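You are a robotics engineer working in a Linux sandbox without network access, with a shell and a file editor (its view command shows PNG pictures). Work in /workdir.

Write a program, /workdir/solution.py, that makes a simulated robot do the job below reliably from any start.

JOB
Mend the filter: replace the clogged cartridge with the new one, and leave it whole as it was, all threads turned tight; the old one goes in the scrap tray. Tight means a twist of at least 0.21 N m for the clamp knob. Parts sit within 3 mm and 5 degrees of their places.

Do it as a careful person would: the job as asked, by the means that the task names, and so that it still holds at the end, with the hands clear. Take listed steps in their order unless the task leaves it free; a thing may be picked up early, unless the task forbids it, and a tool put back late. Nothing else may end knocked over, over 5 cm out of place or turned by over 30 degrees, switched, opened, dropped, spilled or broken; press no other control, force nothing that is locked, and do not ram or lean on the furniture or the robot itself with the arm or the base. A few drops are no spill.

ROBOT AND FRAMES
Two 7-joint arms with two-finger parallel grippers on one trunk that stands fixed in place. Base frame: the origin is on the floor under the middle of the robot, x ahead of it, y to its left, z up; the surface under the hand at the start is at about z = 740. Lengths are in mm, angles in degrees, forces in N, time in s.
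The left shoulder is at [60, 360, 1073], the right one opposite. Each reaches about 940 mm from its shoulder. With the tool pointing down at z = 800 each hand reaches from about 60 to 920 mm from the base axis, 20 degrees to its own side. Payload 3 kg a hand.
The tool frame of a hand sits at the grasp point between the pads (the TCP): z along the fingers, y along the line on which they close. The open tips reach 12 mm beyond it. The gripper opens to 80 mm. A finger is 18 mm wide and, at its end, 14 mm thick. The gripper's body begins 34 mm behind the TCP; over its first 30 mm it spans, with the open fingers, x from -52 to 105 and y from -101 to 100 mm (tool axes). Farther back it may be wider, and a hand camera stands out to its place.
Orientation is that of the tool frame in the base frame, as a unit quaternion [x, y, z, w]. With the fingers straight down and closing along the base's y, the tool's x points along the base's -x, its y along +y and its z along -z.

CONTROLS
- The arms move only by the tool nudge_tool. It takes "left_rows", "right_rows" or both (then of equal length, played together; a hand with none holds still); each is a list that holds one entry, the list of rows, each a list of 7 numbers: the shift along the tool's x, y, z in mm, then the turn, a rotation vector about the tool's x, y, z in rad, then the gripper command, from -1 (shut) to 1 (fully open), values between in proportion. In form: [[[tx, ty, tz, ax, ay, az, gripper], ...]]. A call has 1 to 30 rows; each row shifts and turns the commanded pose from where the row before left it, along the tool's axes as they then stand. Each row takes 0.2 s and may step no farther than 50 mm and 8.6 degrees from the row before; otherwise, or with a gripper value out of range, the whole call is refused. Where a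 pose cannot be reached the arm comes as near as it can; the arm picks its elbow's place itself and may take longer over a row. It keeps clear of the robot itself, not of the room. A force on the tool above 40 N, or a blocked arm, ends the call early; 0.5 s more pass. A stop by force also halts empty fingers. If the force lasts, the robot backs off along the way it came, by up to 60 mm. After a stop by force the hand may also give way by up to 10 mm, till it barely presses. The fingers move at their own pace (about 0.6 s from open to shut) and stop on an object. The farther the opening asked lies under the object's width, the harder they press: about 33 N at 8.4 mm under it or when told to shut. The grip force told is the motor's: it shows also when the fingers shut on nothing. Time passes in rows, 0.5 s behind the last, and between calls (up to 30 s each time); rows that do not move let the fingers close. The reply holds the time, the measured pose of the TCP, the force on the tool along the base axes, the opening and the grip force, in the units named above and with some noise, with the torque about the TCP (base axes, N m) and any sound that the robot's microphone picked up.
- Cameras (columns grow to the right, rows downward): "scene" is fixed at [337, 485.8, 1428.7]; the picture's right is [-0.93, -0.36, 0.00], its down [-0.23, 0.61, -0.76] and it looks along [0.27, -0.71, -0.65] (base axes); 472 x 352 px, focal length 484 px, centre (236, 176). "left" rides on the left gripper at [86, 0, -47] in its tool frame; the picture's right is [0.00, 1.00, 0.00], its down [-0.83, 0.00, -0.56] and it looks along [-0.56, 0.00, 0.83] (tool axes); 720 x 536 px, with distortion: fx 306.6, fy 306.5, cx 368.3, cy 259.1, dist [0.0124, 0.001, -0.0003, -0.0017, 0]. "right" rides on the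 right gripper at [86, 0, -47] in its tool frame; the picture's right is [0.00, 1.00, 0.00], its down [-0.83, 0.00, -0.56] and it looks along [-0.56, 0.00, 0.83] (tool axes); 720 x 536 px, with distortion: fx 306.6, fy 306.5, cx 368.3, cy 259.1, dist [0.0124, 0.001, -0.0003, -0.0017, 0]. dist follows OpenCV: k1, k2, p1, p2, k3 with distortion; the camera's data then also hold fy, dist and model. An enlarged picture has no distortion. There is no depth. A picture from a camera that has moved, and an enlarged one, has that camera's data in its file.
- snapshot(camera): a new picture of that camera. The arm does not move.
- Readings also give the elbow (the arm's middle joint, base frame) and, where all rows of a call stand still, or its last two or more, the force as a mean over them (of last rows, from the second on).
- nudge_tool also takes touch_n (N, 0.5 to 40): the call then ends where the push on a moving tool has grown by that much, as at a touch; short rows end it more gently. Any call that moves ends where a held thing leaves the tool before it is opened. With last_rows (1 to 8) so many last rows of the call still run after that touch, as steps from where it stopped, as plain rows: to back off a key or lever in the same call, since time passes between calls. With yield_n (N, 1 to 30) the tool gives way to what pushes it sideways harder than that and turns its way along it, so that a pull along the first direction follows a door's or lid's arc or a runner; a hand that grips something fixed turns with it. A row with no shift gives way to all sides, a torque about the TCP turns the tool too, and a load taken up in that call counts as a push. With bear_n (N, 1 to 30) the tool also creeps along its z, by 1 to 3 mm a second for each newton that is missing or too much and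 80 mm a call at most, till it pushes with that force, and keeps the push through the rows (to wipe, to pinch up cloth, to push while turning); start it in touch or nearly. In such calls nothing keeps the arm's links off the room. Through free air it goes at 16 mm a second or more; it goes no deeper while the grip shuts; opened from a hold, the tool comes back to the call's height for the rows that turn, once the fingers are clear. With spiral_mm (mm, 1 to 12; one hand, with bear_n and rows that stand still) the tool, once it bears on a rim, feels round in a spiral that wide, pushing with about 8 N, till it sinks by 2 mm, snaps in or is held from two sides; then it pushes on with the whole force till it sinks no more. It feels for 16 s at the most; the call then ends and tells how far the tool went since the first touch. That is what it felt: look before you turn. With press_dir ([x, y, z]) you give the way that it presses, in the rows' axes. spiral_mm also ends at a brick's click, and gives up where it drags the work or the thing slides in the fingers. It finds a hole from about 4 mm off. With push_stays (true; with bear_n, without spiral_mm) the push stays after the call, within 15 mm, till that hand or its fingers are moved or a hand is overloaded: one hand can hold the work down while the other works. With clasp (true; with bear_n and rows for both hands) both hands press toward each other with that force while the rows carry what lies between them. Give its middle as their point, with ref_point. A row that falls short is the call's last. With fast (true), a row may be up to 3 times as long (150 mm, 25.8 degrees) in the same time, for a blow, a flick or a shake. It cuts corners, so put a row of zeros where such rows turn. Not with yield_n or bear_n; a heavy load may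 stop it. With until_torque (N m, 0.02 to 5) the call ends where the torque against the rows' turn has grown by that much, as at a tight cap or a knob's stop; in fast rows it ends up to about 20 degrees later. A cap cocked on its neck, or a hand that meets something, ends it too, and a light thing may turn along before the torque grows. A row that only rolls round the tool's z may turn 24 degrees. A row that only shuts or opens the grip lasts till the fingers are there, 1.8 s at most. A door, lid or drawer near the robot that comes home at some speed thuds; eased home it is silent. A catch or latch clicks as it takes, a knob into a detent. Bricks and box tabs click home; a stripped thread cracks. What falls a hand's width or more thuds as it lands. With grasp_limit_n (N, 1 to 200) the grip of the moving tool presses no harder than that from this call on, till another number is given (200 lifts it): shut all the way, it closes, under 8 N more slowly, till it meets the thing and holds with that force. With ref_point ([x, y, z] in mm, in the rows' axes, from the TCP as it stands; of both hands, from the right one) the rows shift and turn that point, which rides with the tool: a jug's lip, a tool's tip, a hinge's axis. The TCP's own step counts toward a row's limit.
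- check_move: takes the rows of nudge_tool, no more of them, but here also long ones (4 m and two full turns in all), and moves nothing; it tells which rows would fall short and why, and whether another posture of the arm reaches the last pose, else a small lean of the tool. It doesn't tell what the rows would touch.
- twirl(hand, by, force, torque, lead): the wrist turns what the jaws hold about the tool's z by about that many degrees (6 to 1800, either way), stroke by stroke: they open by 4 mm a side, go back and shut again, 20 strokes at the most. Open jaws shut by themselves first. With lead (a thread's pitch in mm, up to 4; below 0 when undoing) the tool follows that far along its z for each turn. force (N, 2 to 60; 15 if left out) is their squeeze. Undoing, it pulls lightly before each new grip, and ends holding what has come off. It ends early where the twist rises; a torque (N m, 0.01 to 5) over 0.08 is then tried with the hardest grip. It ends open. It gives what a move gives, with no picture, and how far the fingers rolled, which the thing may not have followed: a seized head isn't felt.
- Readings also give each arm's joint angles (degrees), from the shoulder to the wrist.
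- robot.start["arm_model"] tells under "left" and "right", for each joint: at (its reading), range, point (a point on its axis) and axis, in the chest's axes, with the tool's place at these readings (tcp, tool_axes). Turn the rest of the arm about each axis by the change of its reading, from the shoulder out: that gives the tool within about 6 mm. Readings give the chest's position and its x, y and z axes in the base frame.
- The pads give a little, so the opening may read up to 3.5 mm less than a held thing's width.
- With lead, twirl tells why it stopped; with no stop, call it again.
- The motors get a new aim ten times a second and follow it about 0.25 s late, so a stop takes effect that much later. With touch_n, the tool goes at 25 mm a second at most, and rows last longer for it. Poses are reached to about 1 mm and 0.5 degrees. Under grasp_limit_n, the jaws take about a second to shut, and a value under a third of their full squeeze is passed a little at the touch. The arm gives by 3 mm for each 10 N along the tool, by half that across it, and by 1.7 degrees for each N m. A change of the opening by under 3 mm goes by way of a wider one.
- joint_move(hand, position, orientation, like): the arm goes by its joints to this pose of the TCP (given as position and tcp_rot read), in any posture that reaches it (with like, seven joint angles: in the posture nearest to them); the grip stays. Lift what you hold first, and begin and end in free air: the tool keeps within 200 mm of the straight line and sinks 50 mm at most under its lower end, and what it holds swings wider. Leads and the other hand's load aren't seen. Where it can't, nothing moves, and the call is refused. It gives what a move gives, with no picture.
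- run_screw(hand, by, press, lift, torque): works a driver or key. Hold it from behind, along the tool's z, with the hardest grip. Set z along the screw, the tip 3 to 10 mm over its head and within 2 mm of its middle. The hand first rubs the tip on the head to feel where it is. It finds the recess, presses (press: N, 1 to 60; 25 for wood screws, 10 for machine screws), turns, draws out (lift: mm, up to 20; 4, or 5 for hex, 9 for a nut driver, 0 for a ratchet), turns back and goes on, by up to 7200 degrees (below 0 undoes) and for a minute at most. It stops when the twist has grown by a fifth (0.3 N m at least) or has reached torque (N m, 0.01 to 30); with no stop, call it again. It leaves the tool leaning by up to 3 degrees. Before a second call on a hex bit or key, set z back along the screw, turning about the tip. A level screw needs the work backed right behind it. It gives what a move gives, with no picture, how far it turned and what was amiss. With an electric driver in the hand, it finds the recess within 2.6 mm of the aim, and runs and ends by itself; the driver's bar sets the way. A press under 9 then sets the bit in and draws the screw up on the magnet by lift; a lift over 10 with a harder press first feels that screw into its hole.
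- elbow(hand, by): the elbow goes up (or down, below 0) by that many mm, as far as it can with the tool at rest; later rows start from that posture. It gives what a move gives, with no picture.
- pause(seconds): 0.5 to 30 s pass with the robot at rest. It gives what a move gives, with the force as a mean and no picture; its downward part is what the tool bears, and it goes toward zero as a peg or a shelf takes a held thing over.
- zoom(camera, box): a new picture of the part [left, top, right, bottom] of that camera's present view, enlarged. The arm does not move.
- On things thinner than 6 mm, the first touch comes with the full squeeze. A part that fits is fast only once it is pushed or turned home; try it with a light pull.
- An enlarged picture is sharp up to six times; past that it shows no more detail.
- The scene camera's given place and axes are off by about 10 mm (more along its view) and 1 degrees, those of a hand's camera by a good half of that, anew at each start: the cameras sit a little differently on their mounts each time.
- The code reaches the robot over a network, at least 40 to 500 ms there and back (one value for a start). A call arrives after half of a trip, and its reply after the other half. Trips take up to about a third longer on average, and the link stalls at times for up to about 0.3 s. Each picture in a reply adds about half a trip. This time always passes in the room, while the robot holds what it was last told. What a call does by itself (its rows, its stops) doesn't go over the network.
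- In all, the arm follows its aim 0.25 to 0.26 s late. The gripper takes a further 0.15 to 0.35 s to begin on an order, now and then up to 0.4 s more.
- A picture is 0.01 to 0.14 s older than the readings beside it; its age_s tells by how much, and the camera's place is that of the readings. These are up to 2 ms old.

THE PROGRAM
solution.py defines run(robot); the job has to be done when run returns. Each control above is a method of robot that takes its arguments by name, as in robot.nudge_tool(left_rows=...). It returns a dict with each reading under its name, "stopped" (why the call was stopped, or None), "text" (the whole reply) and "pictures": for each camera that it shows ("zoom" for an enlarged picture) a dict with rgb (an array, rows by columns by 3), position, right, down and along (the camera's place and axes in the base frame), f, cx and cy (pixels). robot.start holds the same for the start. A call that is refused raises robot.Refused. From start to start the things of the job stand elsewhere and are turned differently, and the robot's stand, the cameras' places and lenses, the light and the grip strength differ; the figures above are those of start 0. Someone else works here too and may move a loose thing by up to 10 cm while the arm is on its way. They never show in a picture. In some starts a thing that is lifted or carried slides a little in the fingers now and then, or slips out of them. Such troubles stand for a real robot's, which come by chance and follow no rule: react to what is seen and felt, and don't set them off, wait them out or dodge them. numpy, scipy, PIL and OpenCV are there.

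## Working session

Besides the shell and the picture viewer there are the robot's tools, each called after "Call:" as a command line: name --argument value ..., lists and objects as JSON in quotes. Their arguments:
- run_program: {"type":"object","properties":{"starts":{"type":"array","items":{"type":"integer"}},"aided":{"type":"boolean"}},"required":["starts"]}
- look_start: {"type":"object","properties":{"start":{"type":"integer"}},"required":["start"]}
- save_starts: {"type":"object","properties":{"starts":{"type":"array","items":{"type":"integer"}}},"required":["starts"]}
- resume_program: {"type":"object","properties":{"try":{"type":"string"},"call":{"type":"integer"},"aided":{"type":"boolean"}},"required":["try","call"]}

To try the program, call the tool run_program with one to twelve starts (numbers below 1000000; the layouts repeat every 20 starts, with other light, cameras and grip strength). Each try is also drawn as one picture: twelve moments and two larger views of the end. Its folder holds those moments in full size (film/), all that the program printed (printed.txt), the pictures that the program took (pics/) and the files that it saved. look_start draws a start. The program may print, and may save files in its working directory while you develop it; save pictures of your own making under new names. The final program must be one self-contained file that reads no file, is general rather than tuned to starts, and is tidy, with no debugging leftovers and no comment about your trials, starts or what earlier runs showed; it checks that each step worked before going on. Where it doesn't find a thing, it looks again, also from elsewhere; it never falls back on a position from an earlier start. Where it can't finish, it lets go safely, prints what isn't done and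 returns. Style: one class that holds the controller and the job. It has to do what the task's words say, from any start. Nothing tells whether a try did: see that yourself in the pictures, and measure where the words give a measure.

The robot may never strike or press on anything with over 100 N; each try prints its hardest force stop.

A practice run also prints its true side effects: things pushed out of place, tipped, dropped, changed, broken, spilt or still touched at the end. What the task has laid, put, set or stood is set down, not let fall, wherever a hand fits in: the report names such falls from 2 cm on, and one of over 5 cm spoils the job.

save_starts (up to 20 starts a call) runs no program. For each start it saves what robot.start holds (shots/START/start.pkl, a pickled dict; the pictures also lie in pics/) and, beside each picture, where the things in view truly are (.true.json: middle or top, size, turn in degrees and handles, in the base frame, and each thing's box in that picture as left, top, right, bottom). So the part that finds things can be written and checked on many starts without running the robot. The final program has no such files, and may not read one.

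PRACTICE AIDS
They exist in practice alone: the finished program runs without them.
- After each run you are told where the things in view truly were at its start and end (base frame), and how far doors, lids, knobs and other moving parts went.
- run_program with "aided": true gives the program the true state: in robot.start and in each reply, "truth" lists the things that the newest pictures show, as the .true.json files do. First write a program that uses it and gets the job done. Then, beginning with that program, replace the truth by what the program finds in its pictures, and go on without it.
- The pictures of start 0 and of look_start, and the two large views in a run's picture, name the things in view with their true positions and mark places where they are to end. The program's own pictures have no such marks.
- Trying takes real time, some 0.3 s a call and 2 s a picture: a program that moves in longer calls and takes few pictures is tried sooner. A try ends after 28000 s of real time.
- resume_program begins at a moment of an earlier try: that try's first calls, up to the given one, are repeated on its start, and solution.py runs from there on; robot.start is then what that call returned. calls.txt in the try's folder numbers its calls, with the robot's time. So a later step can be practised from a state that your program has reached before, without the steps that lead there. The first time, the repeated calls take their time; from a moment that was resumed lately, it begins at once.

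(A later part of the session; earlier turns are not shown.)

View /workdir/dev/m.png

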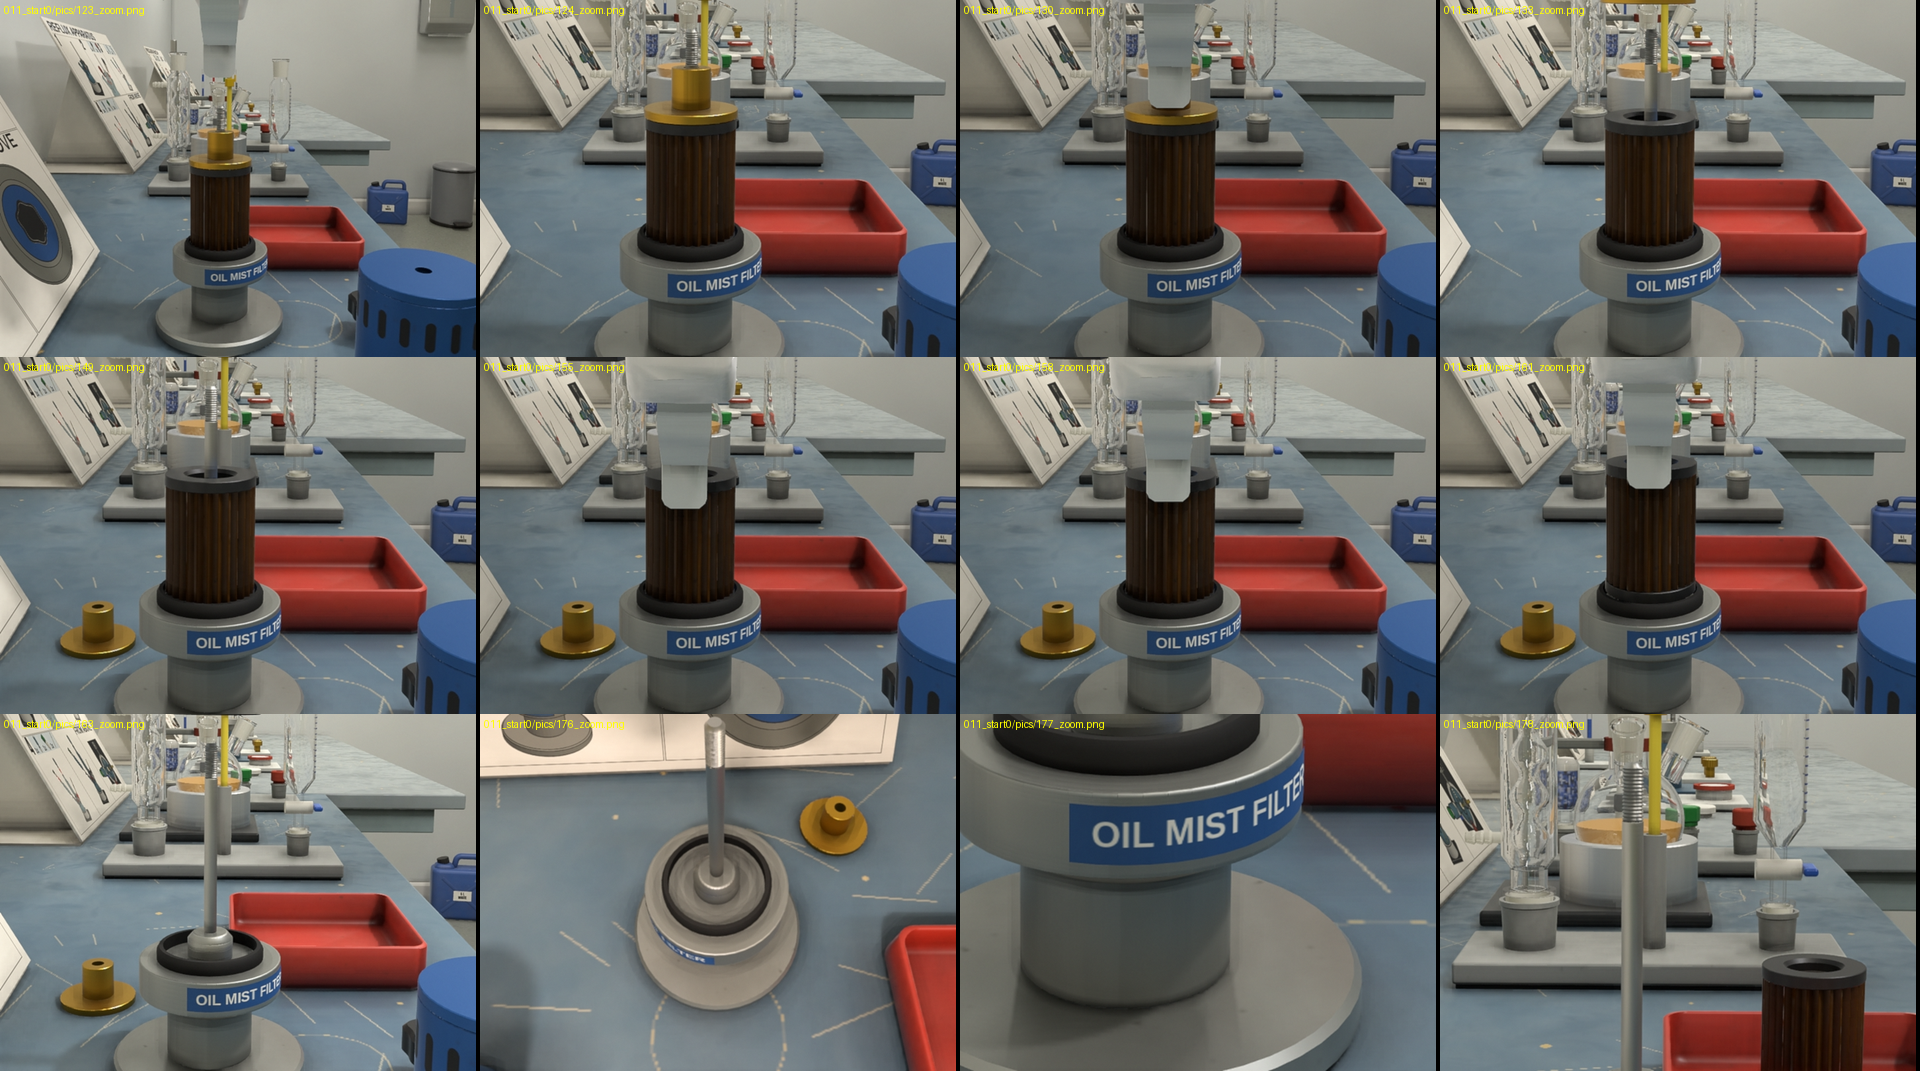

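```bash
cd /workdir; ls; ls dev runs; cat dev/base2.py; cat dev/kin.py; cat dev/mont.py
```

```text
dev
pics
runs
shots
solution.py
start0
dev:
base.py
base2.py
kin.py
m.png
m2.png
mont.py
ov.py
ov_left0.png
ov_left1.png
ov_right0.png
ov_right1.png
ov_scene0.png
ov_scene1.png

runs:
002_start0
003_start0
004_start0
005_start0
005_start2
005_start7
006_start0
007_start0
008_start0
009_start0
010_start0
011_start0
import numpy as np, cv2, pickle
from scipy.spatial.transform import Rotation as Rot
np.set_printoptions(precision=2,suppress=True,linewidth=150)
DOWN=np.diag([-1.,1,-1])
def down(yaw): return Rot.from_euler('z',yaw,degrees=True).as_matrix()@DOWN
class X:
    def __init__(s,robot):
        s.robot=robot; s.r=robot.start; s.grip={h:(-1 if s.r[h+'_grasp_force']>5 else min(1,s.r[h+'_width']/40-1)) for h in('left','right')}
        s.aim={h:s.pose(h) for h in s.grip}
    def pose(s,h): return np.array(s.r[h+'_position'],float),Rot.from_quat(s.r[h+'_tcp_rot']).as_matrix()
    def sync(s,h): s.aim[h]=s.pose(h)
    def call(s,name,**k):
        r=getattr(s.robot,name)(**k)
        if 'left_position' in r: s.r=r
        return r
    def show(s,h,tag=''):
        r=s.r; p,R=s.pose(h)
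        ex=[l for l in r['text'].split('\n') if not l.startswith(('left_','right_','chest','clock','left joints','right joints'))]
        print(tag,'t',r['clock'],h[0],p,'rv',Rot.from_matrix(R@DOWN.T).as_euler('zyx',degrees=True)[::-1].round(1),'F',r.get(h+'_mean force',r[h+'_wrist_force']),'T',r[h+'_torque'],'w',r[h+'_width'],r[h+'_grasp_force'],'j7',r[h+'_joint angles'][6],ex or '')
    def play(s,h,rows,tag='',**k):
        for i in range(0,len(rows),30):
            s.call('nudge_tool',**{h+'_rows':[rows[i:i+30]]},**k)
            p,R=s.aim[h]
            for r in rows[i:i+30]:
                p=p+R@r[:3]; R=R@Rot.from_rotvec(r[3:6]).as_matrix()
            s.aim[h]=p,R
            if s.r['stopped'] or 'bear_n' in k or 'yield_n' in k: s.sync(h)
            if s.r['stopped']: break
        s.show(h,tag)
        if 'out of reach' in s.r['text']: raise RuntimeError(s.r['text'])
    def move(s,h,p,R=None,step=40,still=0,tag='',**k):
        p0,R0=s.aim[h]; p=np.array(p,float); R=R0 if R is None else R
        rv=Rot.from_matrix(R0.T@R).as_rotvec()
        n=max(1,int(np.ceil(max(np.linalg.norm(p-p0)/step,np.degrees(np.linalg.norm(rv))/8))))
        rows=[[*map(float,(R0@Rot.from_rotvec(rv*i/n).as_matrix()).T@(p-p0)/n),*map(float,rv/n),s.grip[h]] for i in range(n)]
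        s.play(h,rows+[[0,0,0,0,0,0,s.grip[h]]]*still,tag+f'->{p}',**k)
    def roll(s,h,deg,dz=0,step=20,pre=0,post=0,**k):
        n=int(np.ceil(abs(deg)/step)); z=[[0,0,0,0,0,0,s.grip[h]]]
        s.play(h,z*pre+[[0,0,dz/n,0,0,float(np.radians(deg/n)),s.grip[h]]]*n+z*post,f'roll{deg}',**k)
    def jaw(s,h,w,**k):
        s.grip[h]=max(-1,w/40-1); s.play(h,[[0,0,0,0,0,0,s.grip[h]]],'jaw',**k)
    def pause(s,h,t=1):
        s.call('pause',seconds=t); s.show(h,'pause')
    def truth(s,cam='scene',box=None):
        r=s.call('zoom',camera=cam,box=box) if box else s.call('snapshot',camera=cam)
        for t in r['truth']:
            if any(k in t['name'] for k in ('filter','cartr','knob','plate','disc','cap','press')): print('   ',t['name'],t.get('centre'),t.get('size'),t.get('yaw'),t.get('tilt'),t.get('foot_top_z'))
        return {t['name']:t for t in r['truth']}
import pickle,numpy as np,json
from scipy.spatial.transform import Rotation as Rot
np.set_printoptions(precision=0,suppress=True,linewidth=170)
class Arm:
    def __init__(s,m,chest):
        s.at=np.array(m['at']); s.lim=np.array(m['range']); s.pt=np.array(m['point'])+chest; s.ax=np.array(m['axis']); s.ax/=np.linalg.norm(s.ax,axis=1)[:,None]
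        s.p=np.array(m['tcp'])+chest; s.R=Rot.from_matrix(np.array(m['tool_axes']).T).as_matrix()
    def fk(s,q):
        R=np.eye(3);t=np.zeros(3);P=[];A=[]
        for i in range(7):
            P.append(R@s.pt[i]+t);A.append(R@s.ax[i])
            Q=Rot.from_rotvec(s.ax[i]*np.radians(q[i]-s.at[i])).as_matrix()
            t=t+R@(s.pt[i]-Q@s.pt[i]);R=R@Q
        return R@s.p+t,R@s.R,np.array(P),np.array(A)
    def ik(s,p,R,q,n=60,null=0.0):
        q=np.array(q,float); mid=s.lim.mean(1); half=(s.lim[:,1]-s.lim[:,0])/2
        for k in range(n):
            p0,R0,P,A=s.fk(q)
            e=np.r_[(p-p0)/300,Rot.from_matrix(R@R0.T).as_rotvec()]
            J=np.r_[np.cross(A,p0-P).T/300,A.T]
            Ji=J.T@np.linalg.inv(J@J.T+1e-3*np.eye(6))
            d=Ji@e
            if null and k<n-10: d+=(np.eye(7)-Ji@J)@(-null*((q-mid)/half)**3)
            d*=min(1,0.3/max(1e-9,np.abs(d).max()))
            q=np.clip(q+np.degrees(d),s.lim[:,0],s.lim[:,1])
        return q,np.linalg.norm(e)*300
def side(phi,th):
    z=np.array([np.cos(np.radians(phi))*np.cos(np.radians(th)),np.sin(np.radians(phi))*np.cos(np.radians(th)),-np.sin(np.radians(th))])
    y=np.cross(z,[0,0,1]); y/=np.linalg.norm(y); return np.c_[np.cross(y,z),y,z]
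if __name__=='__main__':
    st=pickle.load(open('shots/0/start.pkl','rb'))
    a=Arm(st['arm_model']['left'],np.array(st['chest position']))
    rng=np.random.default_rng(0)
    for c in [(636,-99),(484,-108),(556,2),(642,130),(544,151),(612,286),(484,108)]:
        for phi in (-120,-90,-70,-50,-30,-10,10):
            R=side(phi,12); p=np.array([*c,792.]); best=[]
            for k in range(8):
                q,e=a.ik(p,R,np.clip(a.at+rng.normal(0,1,7)*[30,20,40,20,90,30,90],a.lim[:,0],a.lim[:,1]),60,0.3)
                if e<1: best.append((np.minimum(q-a.lim[:,0],a.lim[:,1]-q).min(),k,q))
            if best:
                m,_,q=max(best); P=a.fk(q)[2]; print(c,phi,int(m),q,'elbow',P[3],'wrist',P[4])
            else: print(c,phi,'none')
import sys
from PIL import Image, ImageDraw
def mont(files,out,cols=2,w=720,rot=()):
    ims=[Image.open(f).convert('RGB') for f in files]
    h=int(w*536/720)
    rows=(len(ims)+cols-1)//cols
    W=Image.new('RGB',(w*cols,h*rows))
    for i,(im,f) in enumerate(zip(ims,files)):
        s=min(w/im.width,h/im.height)
        im=im.resize((int(im.width*s),int(im.height*s)),Image.LANCZOS)
        if rot: im=im.rotate(180)
        ImageDraw.Draw(im).text((4,4),'/'.join(f.split('/')[-3:]),fill=(255,255,0))
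        W.paste(im,(w*(i%cols),h*(i//cols)))
    W.save(out)
if __name__=='__main__':
    a=sys.argv
    mont(a[4:],a[1],abs(int(a[2])),int(a[3]),int(a[2])<0)
```

```bash
cd /workdir; cat solution.py | tail -120; cat shots/0/pics/000_scene.true.json; cat shots/0/pics/000_left.json
```

```text
import numpy as np, cv2, pickle
from scipy.spatial.transform import Rotation as Rot
np.set_printoptions(precision=2,suppress=True,linewidth=150)
DOWN=np.diag([-1.,1,-1])
def down(yaw): return Rot.from_euler('z',yaw,degrees=True).as_matrix()@DOWN
class X:
    def __init__(s,robot):
        s.robot=robot; s.r=robot.start; s.grip={h:(-1 if s.r[h+'_grasp_force']>5 else min(1,s.r[h+'_width']/40-1)) for h in('left','right')}
        s.aim={h:s.pose(h) for h in s.grip}
    def pose(s,h): return np.array(s.r[h+'_position'],float),Rot.from_quat(s.r[h+'_tcp_rot']).as_matrix()
    def sync(s,h): s.aim[h]=s.pose(h)
    def call(s,name,**k):
        r=getattr(s.robot,name)(**k)
        if 'left_position' in r: s.r=r
        return r
    def show(s,h,tag=''):
        r=s.r; p,R=s.pose(h)
        ex=[l for l in r['text'].split('\n') if not l.startswith(('left_','right_','chest','clock','left joints','right joints'))]
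        print(tag,'t',r['clock'],h[0],p,'rv',Rot.from_matrix(R@DOWN.T).as_euler('zyx',degrees=True)[::-1].round(1),'F',r.get(h+'_mean force',r[h+'_wrist_force']),'T',r[h+'_torque'],'w',r[h+'_width'],r[h+'_grasp_force'],'j7',r[h+'_joint angles'][6],ex or '')
    def play(s,h,rows,tag='',**k):
        for i in range(0,len(rows),30):
            s.call('nudge_tool',**{h+'_rows':[rows[i:i+30]]},**k)
            p,R=s.aim[h]
            for r in rows[i:i+30]:
                p=p+R@r[:3]; R=R@Rot.from_rotvec(r[3:6]).as_matrix()
            s.aim[h]=p,R
            if s.r['stopped'] or 'bear_n' in k or 'yield_n' in k: s.sync(h)
            if s.r['stopped']: break
        s.show(h,tag)
        if 'out of reach' in s.r['text']: raise RuntimeError(s.r['text'])
    def move(s,h,p,R=None,step=40,still=0,tag='',**k):
        p0,R0=s.aim[h]; p=np.array(p,float); R=R0 if R is None else R
        rv=Rot.from_matrix(R0.T@R).as_rotvec()
        n=max(1,int(np.ceil(max(np.linalg.norm(p-p0)/step,np.degrees(np.linalg.norm(rv))/8))))
        rows=[[*map(float,(R0@Rot.from_rotvec(rv*i/n).as_matrix()).T@(p-p0)/n),*map(float,rv/n),s.grip[h]] for i in range(n)]
        s.play(h,rows+[[0,0,0,0,0,0,s.grip[h]]]*still,tag+f'->{p}',**k)
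    def roll(s,h,deg,dz=0,step=20,pre=0,post=0,**k):
        n=int(np.ceil(abs(deg)/step)); z=[[0,0,0,0,0,0,s.grip[h]]]
        s.play(h,z*pre+[[0,0,dz/n,0,0,float(np.radians(deg/n)),s.grip[h]]]*n+z*post,f'roll{deg}',**k)
    def jaw(s,h,w,**k):
        s.grip[h]=max(-1,w/40-1); s.play(h,[[0,0,0,0,0,0,s.grip[h]]],'jaw',**k)
    def pause(s,h,t=1):
        s.call('pause',seconds=t); s.show(h,'pause')
    def truth(s,cam='scene',box=None):
        r=s.call('zoom',camera=cam,box=box) if box else s.call('snapshot',camera=cam)
        for t in r['truth']:
            if any(k in t['name'] for k in ('filter','cartr','knob','plate','disc','cap','press')): print('   ',t['name'],t.get('centre'),t.get('size'),t.get('yaw'),t.get('tilt'),t.get('foot_top_z'))
        return {t['name']:t for t in r['truth']}
def run(robot):
    x=X(robot); h='right'
    def side(): return x.truth('left',[268,140,468,290])
    T=side(); c=T['filter base']['centre']
    x.move(h,[c[0],c[1],930],down(0),still=3); x.jaw(h,40)
    x.move(h,[c[0],c[1],872],step=8,still=2)
    x.jaw(h,0); side(); x.truth(h)
    x.move(h,[c[0],c[1],925],step=5,still=4); side(); x.truth(h)
    x.move(h,[700,-180,925])
    x.move(h,[700,-180,770])
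    x.move(h,[700,-180,745],step=2,touch_n=3)
    x.jaw(h,50); x.move(h,[700,-180,930]); x.truth(h)
    x.move(h,[660,-190,930])
    x.jaw(h,0); x.move(h,[660,-190,765]); x.move(h,[660,-190,740],step=1,touch_n=3); x.move(h,[660,-190,930])
    x.jaw(h,60)
    T=side(); c=T['filter base']['centre']
    x.move(h,[c[0],c[1],930],still=3); x.truth(h)
    x.move(h,[c[0],c[1],870],step=8)
    x.move(h,[c[0],c[1],850],step=1,touch_n=3); side()
    p,R=x.pose(h)
    x.move(h,[c[0],c[1],p[2]+1]); x.jaw(h,0); side(); x.truth(h)
    x.move(h,[c[0],c[1],p[2]+6],step=1,still=4); side()
    x.move(h,[c[0],c[1],975],step=8,still=4); side(); x.truth(h)
    x.move(h,[565,-255,975]); x.truth(h)
    x.move(h,[565,-255,825]); x.move(h,[565,-255,795],step=2,touch_n=3)
    x.jaw(h,70); x.move(h,[565,-255,950]); x.truth(h)
    x.move(h,[c[0],c[1],930],still=3); x.truth(h); x.truth(h,[290,80,450,330]); x.truth('left',[328,130,408,190]); x.truth('left',[308,200,428,290])
{"time_s": 0.0, "things": [{"name": "filter base", "centre": [636.0, -99.0, 817.0], "size": [90.0, 90.0, 155.0], "yaw": -97.0, "tilt": 0, "foot_top_z": [740.0, 895.0], "box": [184, 206, 231, 249]}, {"name": "new cartridge", "centre": [590.0, 101.0, 770.0], "size": [42.0, 42.0, 60.0], "yaw": 17.0, "tilt": 0, "foot_top_z": [740.0, 800.0], "box": [169, 292, 198, 336]}, {"name": "filter hood", "centre": [636.0, -99.0, 839.0], "size": [58.0, 58.0, 88.0], "yaw": -97.0, "tilt": 0, "foot_top_z": [795.0, 883.0], "box": [187, 168, 221, 223]}, {"name": "clamp knob", "centre": [636.0, -99.0, 897.0], "size": [33.0, 33.0, 28.0], "yaw": -97.0, "tilt": 0, "foot_top_z": [883.0, 911.0], "box": [193, 159, 212, 180]}, {"name": "scrap", "top": [565.0, -255.0, 744.0], "size": [114.0, 114.0], "yaw": -90.0}, {"name": "dropping funnel", "centre": [552.0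, -500.0, 846.0], "size": [32.0, 39.0, 181.0], "yaw": -90.0, "tilt": 0, "foot_top_z": [756.0, 937.0], "box": [297, 53, 313, 117]}, {"name": "scrap tray", "centre": [565.0, -255.0, 754.0], "size": [120.0, 120.0, 28.0], "yaw": -90.0, "tilt": 0, "foot_top_z": [740.0, 768.0], "box": [232, 158, 301, 213]}, {"name": "yellow thermometer", "centre": [630.0, -500.0, 861.0], "size": [14.0, 12.0, 210.0], "yaw": -90.0, "tilt": 0, "foot_top_z": [756.0, 966.0], "box": [272, 38, 278, 94]}, {"name": "bulb condenser", "centre": [716.0, -500.0, 850.0], "size": [34.0, 55.0, 189.0], "yaw": -90.0, "tilt": 0, "foot_top_z": [756.0, 945.0], "box": [229, 40, 251, 74]}, {"name": "glassware holder", "centre": [630.0, -500.0, 782.0], "size": [90.0, 230.0, 85.0], "yaw": -90.0, "tilt": 0, "foot_top_z": [740.0, 825.0], "box": [224, 92, 321, 141]}, {"name": "leaflet", "centre": [840.0, -16.0, 873.0], "size": [420.0, 193.0, 265.0], "yaw": -88.0, "tilt": 0, "foot_top_z": [740.0, 1005.0], "box": [0, 88, 182, 342]}]}{"position": [485.0, 122.8, 1197.8], "right": [-0.0017, 1.0, 0.0001], "down": [0.8273, 0.0014, 0.5617], "along": [0.5617, 0.0011, -0.8273], "f": 306.6, "cx": 368.3, "cy": 259.1, "fy": 306.5, "dist": [0.0124, 0.001, -0.0003, -0.0017, 0], "model": "radial", "age_s": 0.044}
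```

View /workdir/start0/pics/000_scene.png

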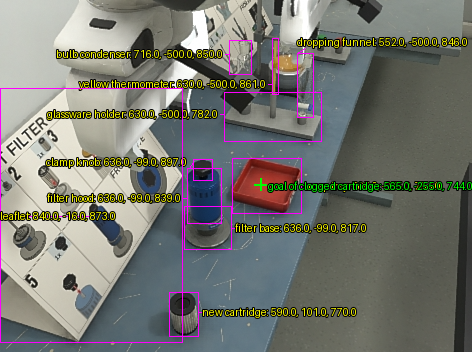

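View /workdir/start0/pics/000_left.png

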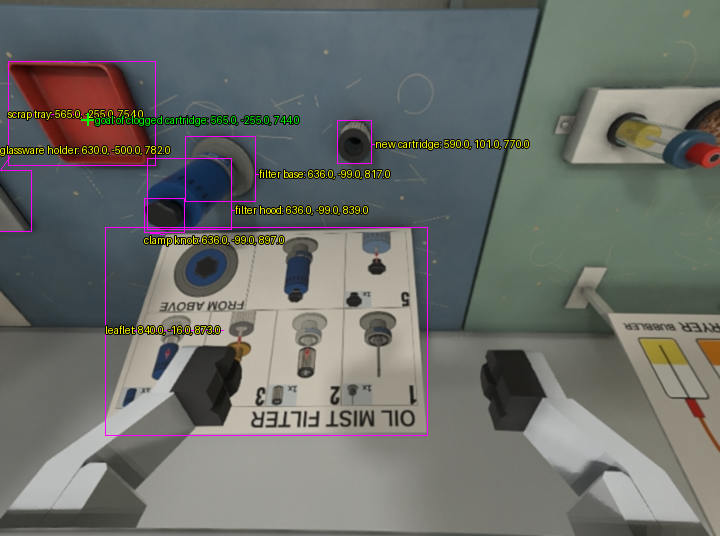

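```bash
cd /workdir; ls runs/011_start0/pics runs/010_start0/pics | grep png | tr '\n' ' '; python3 - <<'E'
import json
for s in range(20):
    T={}
    for c in ('scene','left','right'):
        for t in json.load(open(f'shots/{s}/pics/000_{c}.true.json'))['things']: T[t['name']]=t
    f=lambda n:(T[n]['centre'][:2],T[n]['yaw']) if n in T else None
    print(s,f('filter base'),f('new cartridge'),f('scrap tray'),f('leaflet'),[ (n,t.get('centre')[:2]) for n,t in T.items() if 'centre' in t and n not in('filter base','new cartridge','scrap tray','leaflet','filter hood','clamp knob') and abs(t['centre'][1])<480])
E
```

```text
000_left.png 000_right.png 000_scene.png 029_zoom.png 051_zoom.png 072_zoom.png 090_zoom.png 092_right.png 099_zoom.png 101_right.png 105_right.png 110_zoom.png 111_right.png 113_zoom.png 120_right.png 121_zoom.png 123_zoom.png 124_zoom.png 130_zoom.png 131_right.png 133_zoom.png 134_right.png 141_right.png 149_zoom.png 151_right.png 155_zoom.png 158_zoom.png 159_right.png 161_zoom.png 163_zoom.png 165_right.png 167_right.png 172_right.png 175_right.png 176_zoom.png 177_zoom.png 178_zoom.png 0 ([636.0, -99.0], -97.0) ([590.0, 101.0], 17.0) ([565.0, -255.0], -90.0) ([840.0, -16.0], -88.0) []
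1 ([556.0, 2.0], -141.0) ([651.0, 118.0], 84.0) ([565.0, -205.0], -90.0) ([868.0, 137.0], -91.0) [('yellow thermometer', [630.0, -450.0]), ('dropping funnel', [552.0, -450.0]), ('bulb condenser', [716.0, -450.0]), ('glassware holder', [630.0, -450.0])]
2 ([584.0, 180.0], -110.0) ([609.0, 36.0], -79.0) ([565.0, -155.0], -90.0) ([787.0, -53.0], -83.0) [('dropping funnel', [552.0, -400.0]), ('yellow thermometer', [630.0, -400.0]), ('bulb condenser', [716.0, -400.0])]
3 ([609.0, 15.0], -82.0) ([654.0, 275.0], 87.0) ([515.0, -155.0], -90.0) ([806.0, 92.0], -93.0) [('yellow thermometer', [580.0, -400.0]), ('dropping funnel', [502.0, -400.0]), ('bulb condenser', [666.0, -400.0]), ('glassware holder', [580.0, -400.0])]
4 ([597.0, -64.0], -129.0) ([719.0, -98.0], -161.0) ([565.0, -255.0], -90.0) None []
5 ([484.0, -108.0], -55.0) ([618.0, -106.0], 74.0) ([515.0, -255.0], -90.0) ([831.0, -107.0], -91.0) []
6 ([606.0, 56.0], -103.0) ([712.0, 105.0], -153.0) ([615.0, -155.0], -90.0) ([937.0, -2.0], -89.0) [('yellow thermometer', [680.0, -400.0]), ('dropping funnel', [602.0, -400.0]), ('bulb condenser', [766.0, -400.0])]
7 ([543.0, 64.0], -124.0) ([664.0, 86.0], -126.0) ([515.0, -155.0], -90.0) ([844.0, 79.0], -89.0) [('yellow thermometer', [580.0, -400.0]), ('dropping funnel', [502.0, -400.0]), ('bulb condenser', [666.0, -400.0]), ('glassware holder', [580.0, -400.0])]
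8 ([612.0, 286.0], -111.0) ([524.0, 57.0], 74.0) ([565.0, -155.0], -90.0) None [('dropping funnel', [552.0, -400.0])]
9 ([623.0, -97.0], -57.0) ([460.0, -3.0], 65.0) ([515.0, -255.0], -90.0) None []
10 ([554.0, 55.0], -168.0) ([506.0, 224.0], -110.0) ([515.0, -205.0], -90.0) ([778.0, 67.0], -76.0) [('yellow thermometer', [580.0, -450.0]), ('bulb condenser', [666.0, -450.0]), ('dropping funnel', [502.0, -450.0]), ('glassware holder', [580.0, -450.0])]
11 ([626.0, 21.0], -166.0) ([593.0, 123.0], -25.0) ([565.0, -155.0], -90.0) None [('dropping funnel', [552.0, -400.0]), ('yellow thermometer', [630.0, -400.0]), ('bulb condenser', [716.0, -400.0]), ('glassware holder', [630.0, -400.0])]
12 ([537.0, 73.0], -38.0) ([639.0, 130.0], -91.0) ([515.0, -105.0], -90.0) ([805.0, 111.0], -89.0) [('yellow thermometer', [580.0, -350.0]), ('dropping funnel', [502.0, -350.0]), ('bulb condenser', [666.0, -350.0]), ('glassware holder', [580.0, -350.0])]
13 ([554.0, -66.0], -143.0) ([590.0, 99.0], 171.0) ([515.0, -205.0], -90.0) ([744.0, -35.0], -94.0) [('yellow thermometer', [580.0, -450.0]), ('dropping funnel', [502.0, -450.0]), ('bulb condenser', [666.0, -450.0]), ('glassware holder', [580.0, -450.0])]
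14 ([621.0, 43.0], -144.0) ([630.0, 151.0], 3.0) ([515.0, -105.0], -90.0) ([808.0, 89.0], -88.0) [('yellow thermometer', [580.0, -350.0]), ('dropping funnel', [502.0, -350.0]), ('bulb condenser', [666.0, -350.0]), ('glassware holder', [580.0, -350.0])]
15 ([609.0, -8.0], -103.0) ([581.0, 253.0], -18.0) ([515.0, -205.0], -90.0) None [('yellow thermometer', [580.0, -450.0]), ('bulb condenser', [666.0, -450.0]), ('dropping funnel', [502.0, -450.0]), ('glassware holder', [580.0, -450.0])]
16 ([544.0, 151.0], -100.0) ([709.0, 201.0], -10.0) ([630.0, -34.0], -29.0) ([836.0, -57.0], -90.0) []
17 ([642.0, 130.0], -78.0) ([523.0, 196.0], -105.0) ([565.0, -105.0], -90.0) ([816.0, 125.0], -88.0) [('yellow thermometer', [630.0, -350.0]), ('bulb condenser', [716.0, -350.0]), ('dropping funnel', [552.0, -350.0]), ('glassware holder', [630.0, -350.0])]
18 ([616.0, -93.0], -12.0) ([714.0, 67.0], 157.0) ([515.0, -305.0], -90.0) None []
19 ([540.0, 46.0], -108.0) ([649.0, 157.0], 90.0) ([567.0, -124.0], 129.0) ([823.0, -176.0], -88.0) [('hose plug', [305.0, 415.0])]
```

```bash
cd /workdir; cd runs/011_start0/pics; ls *.png; cd /workdir; python3 dev/mont.py dev/m.png 3 620 runs/011_start0/pics/{151_right,159_right,165_right,167_right,172_right,175_right}.png
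```

```text
123_zoom.png
124_zoom.png
130_zoom.png
131_right.png
133_zoom.png
134_right.png
141_right.png
149_zoom.png
151_right.png
155_zoom.png
158_zoom.png
159_right.png
161_zoom.png
163_zoom.png
165_right.png
167_right.png
172_right.png
175_right.png
176_zoom.png
177_zoom.png
178_zoom.png
```

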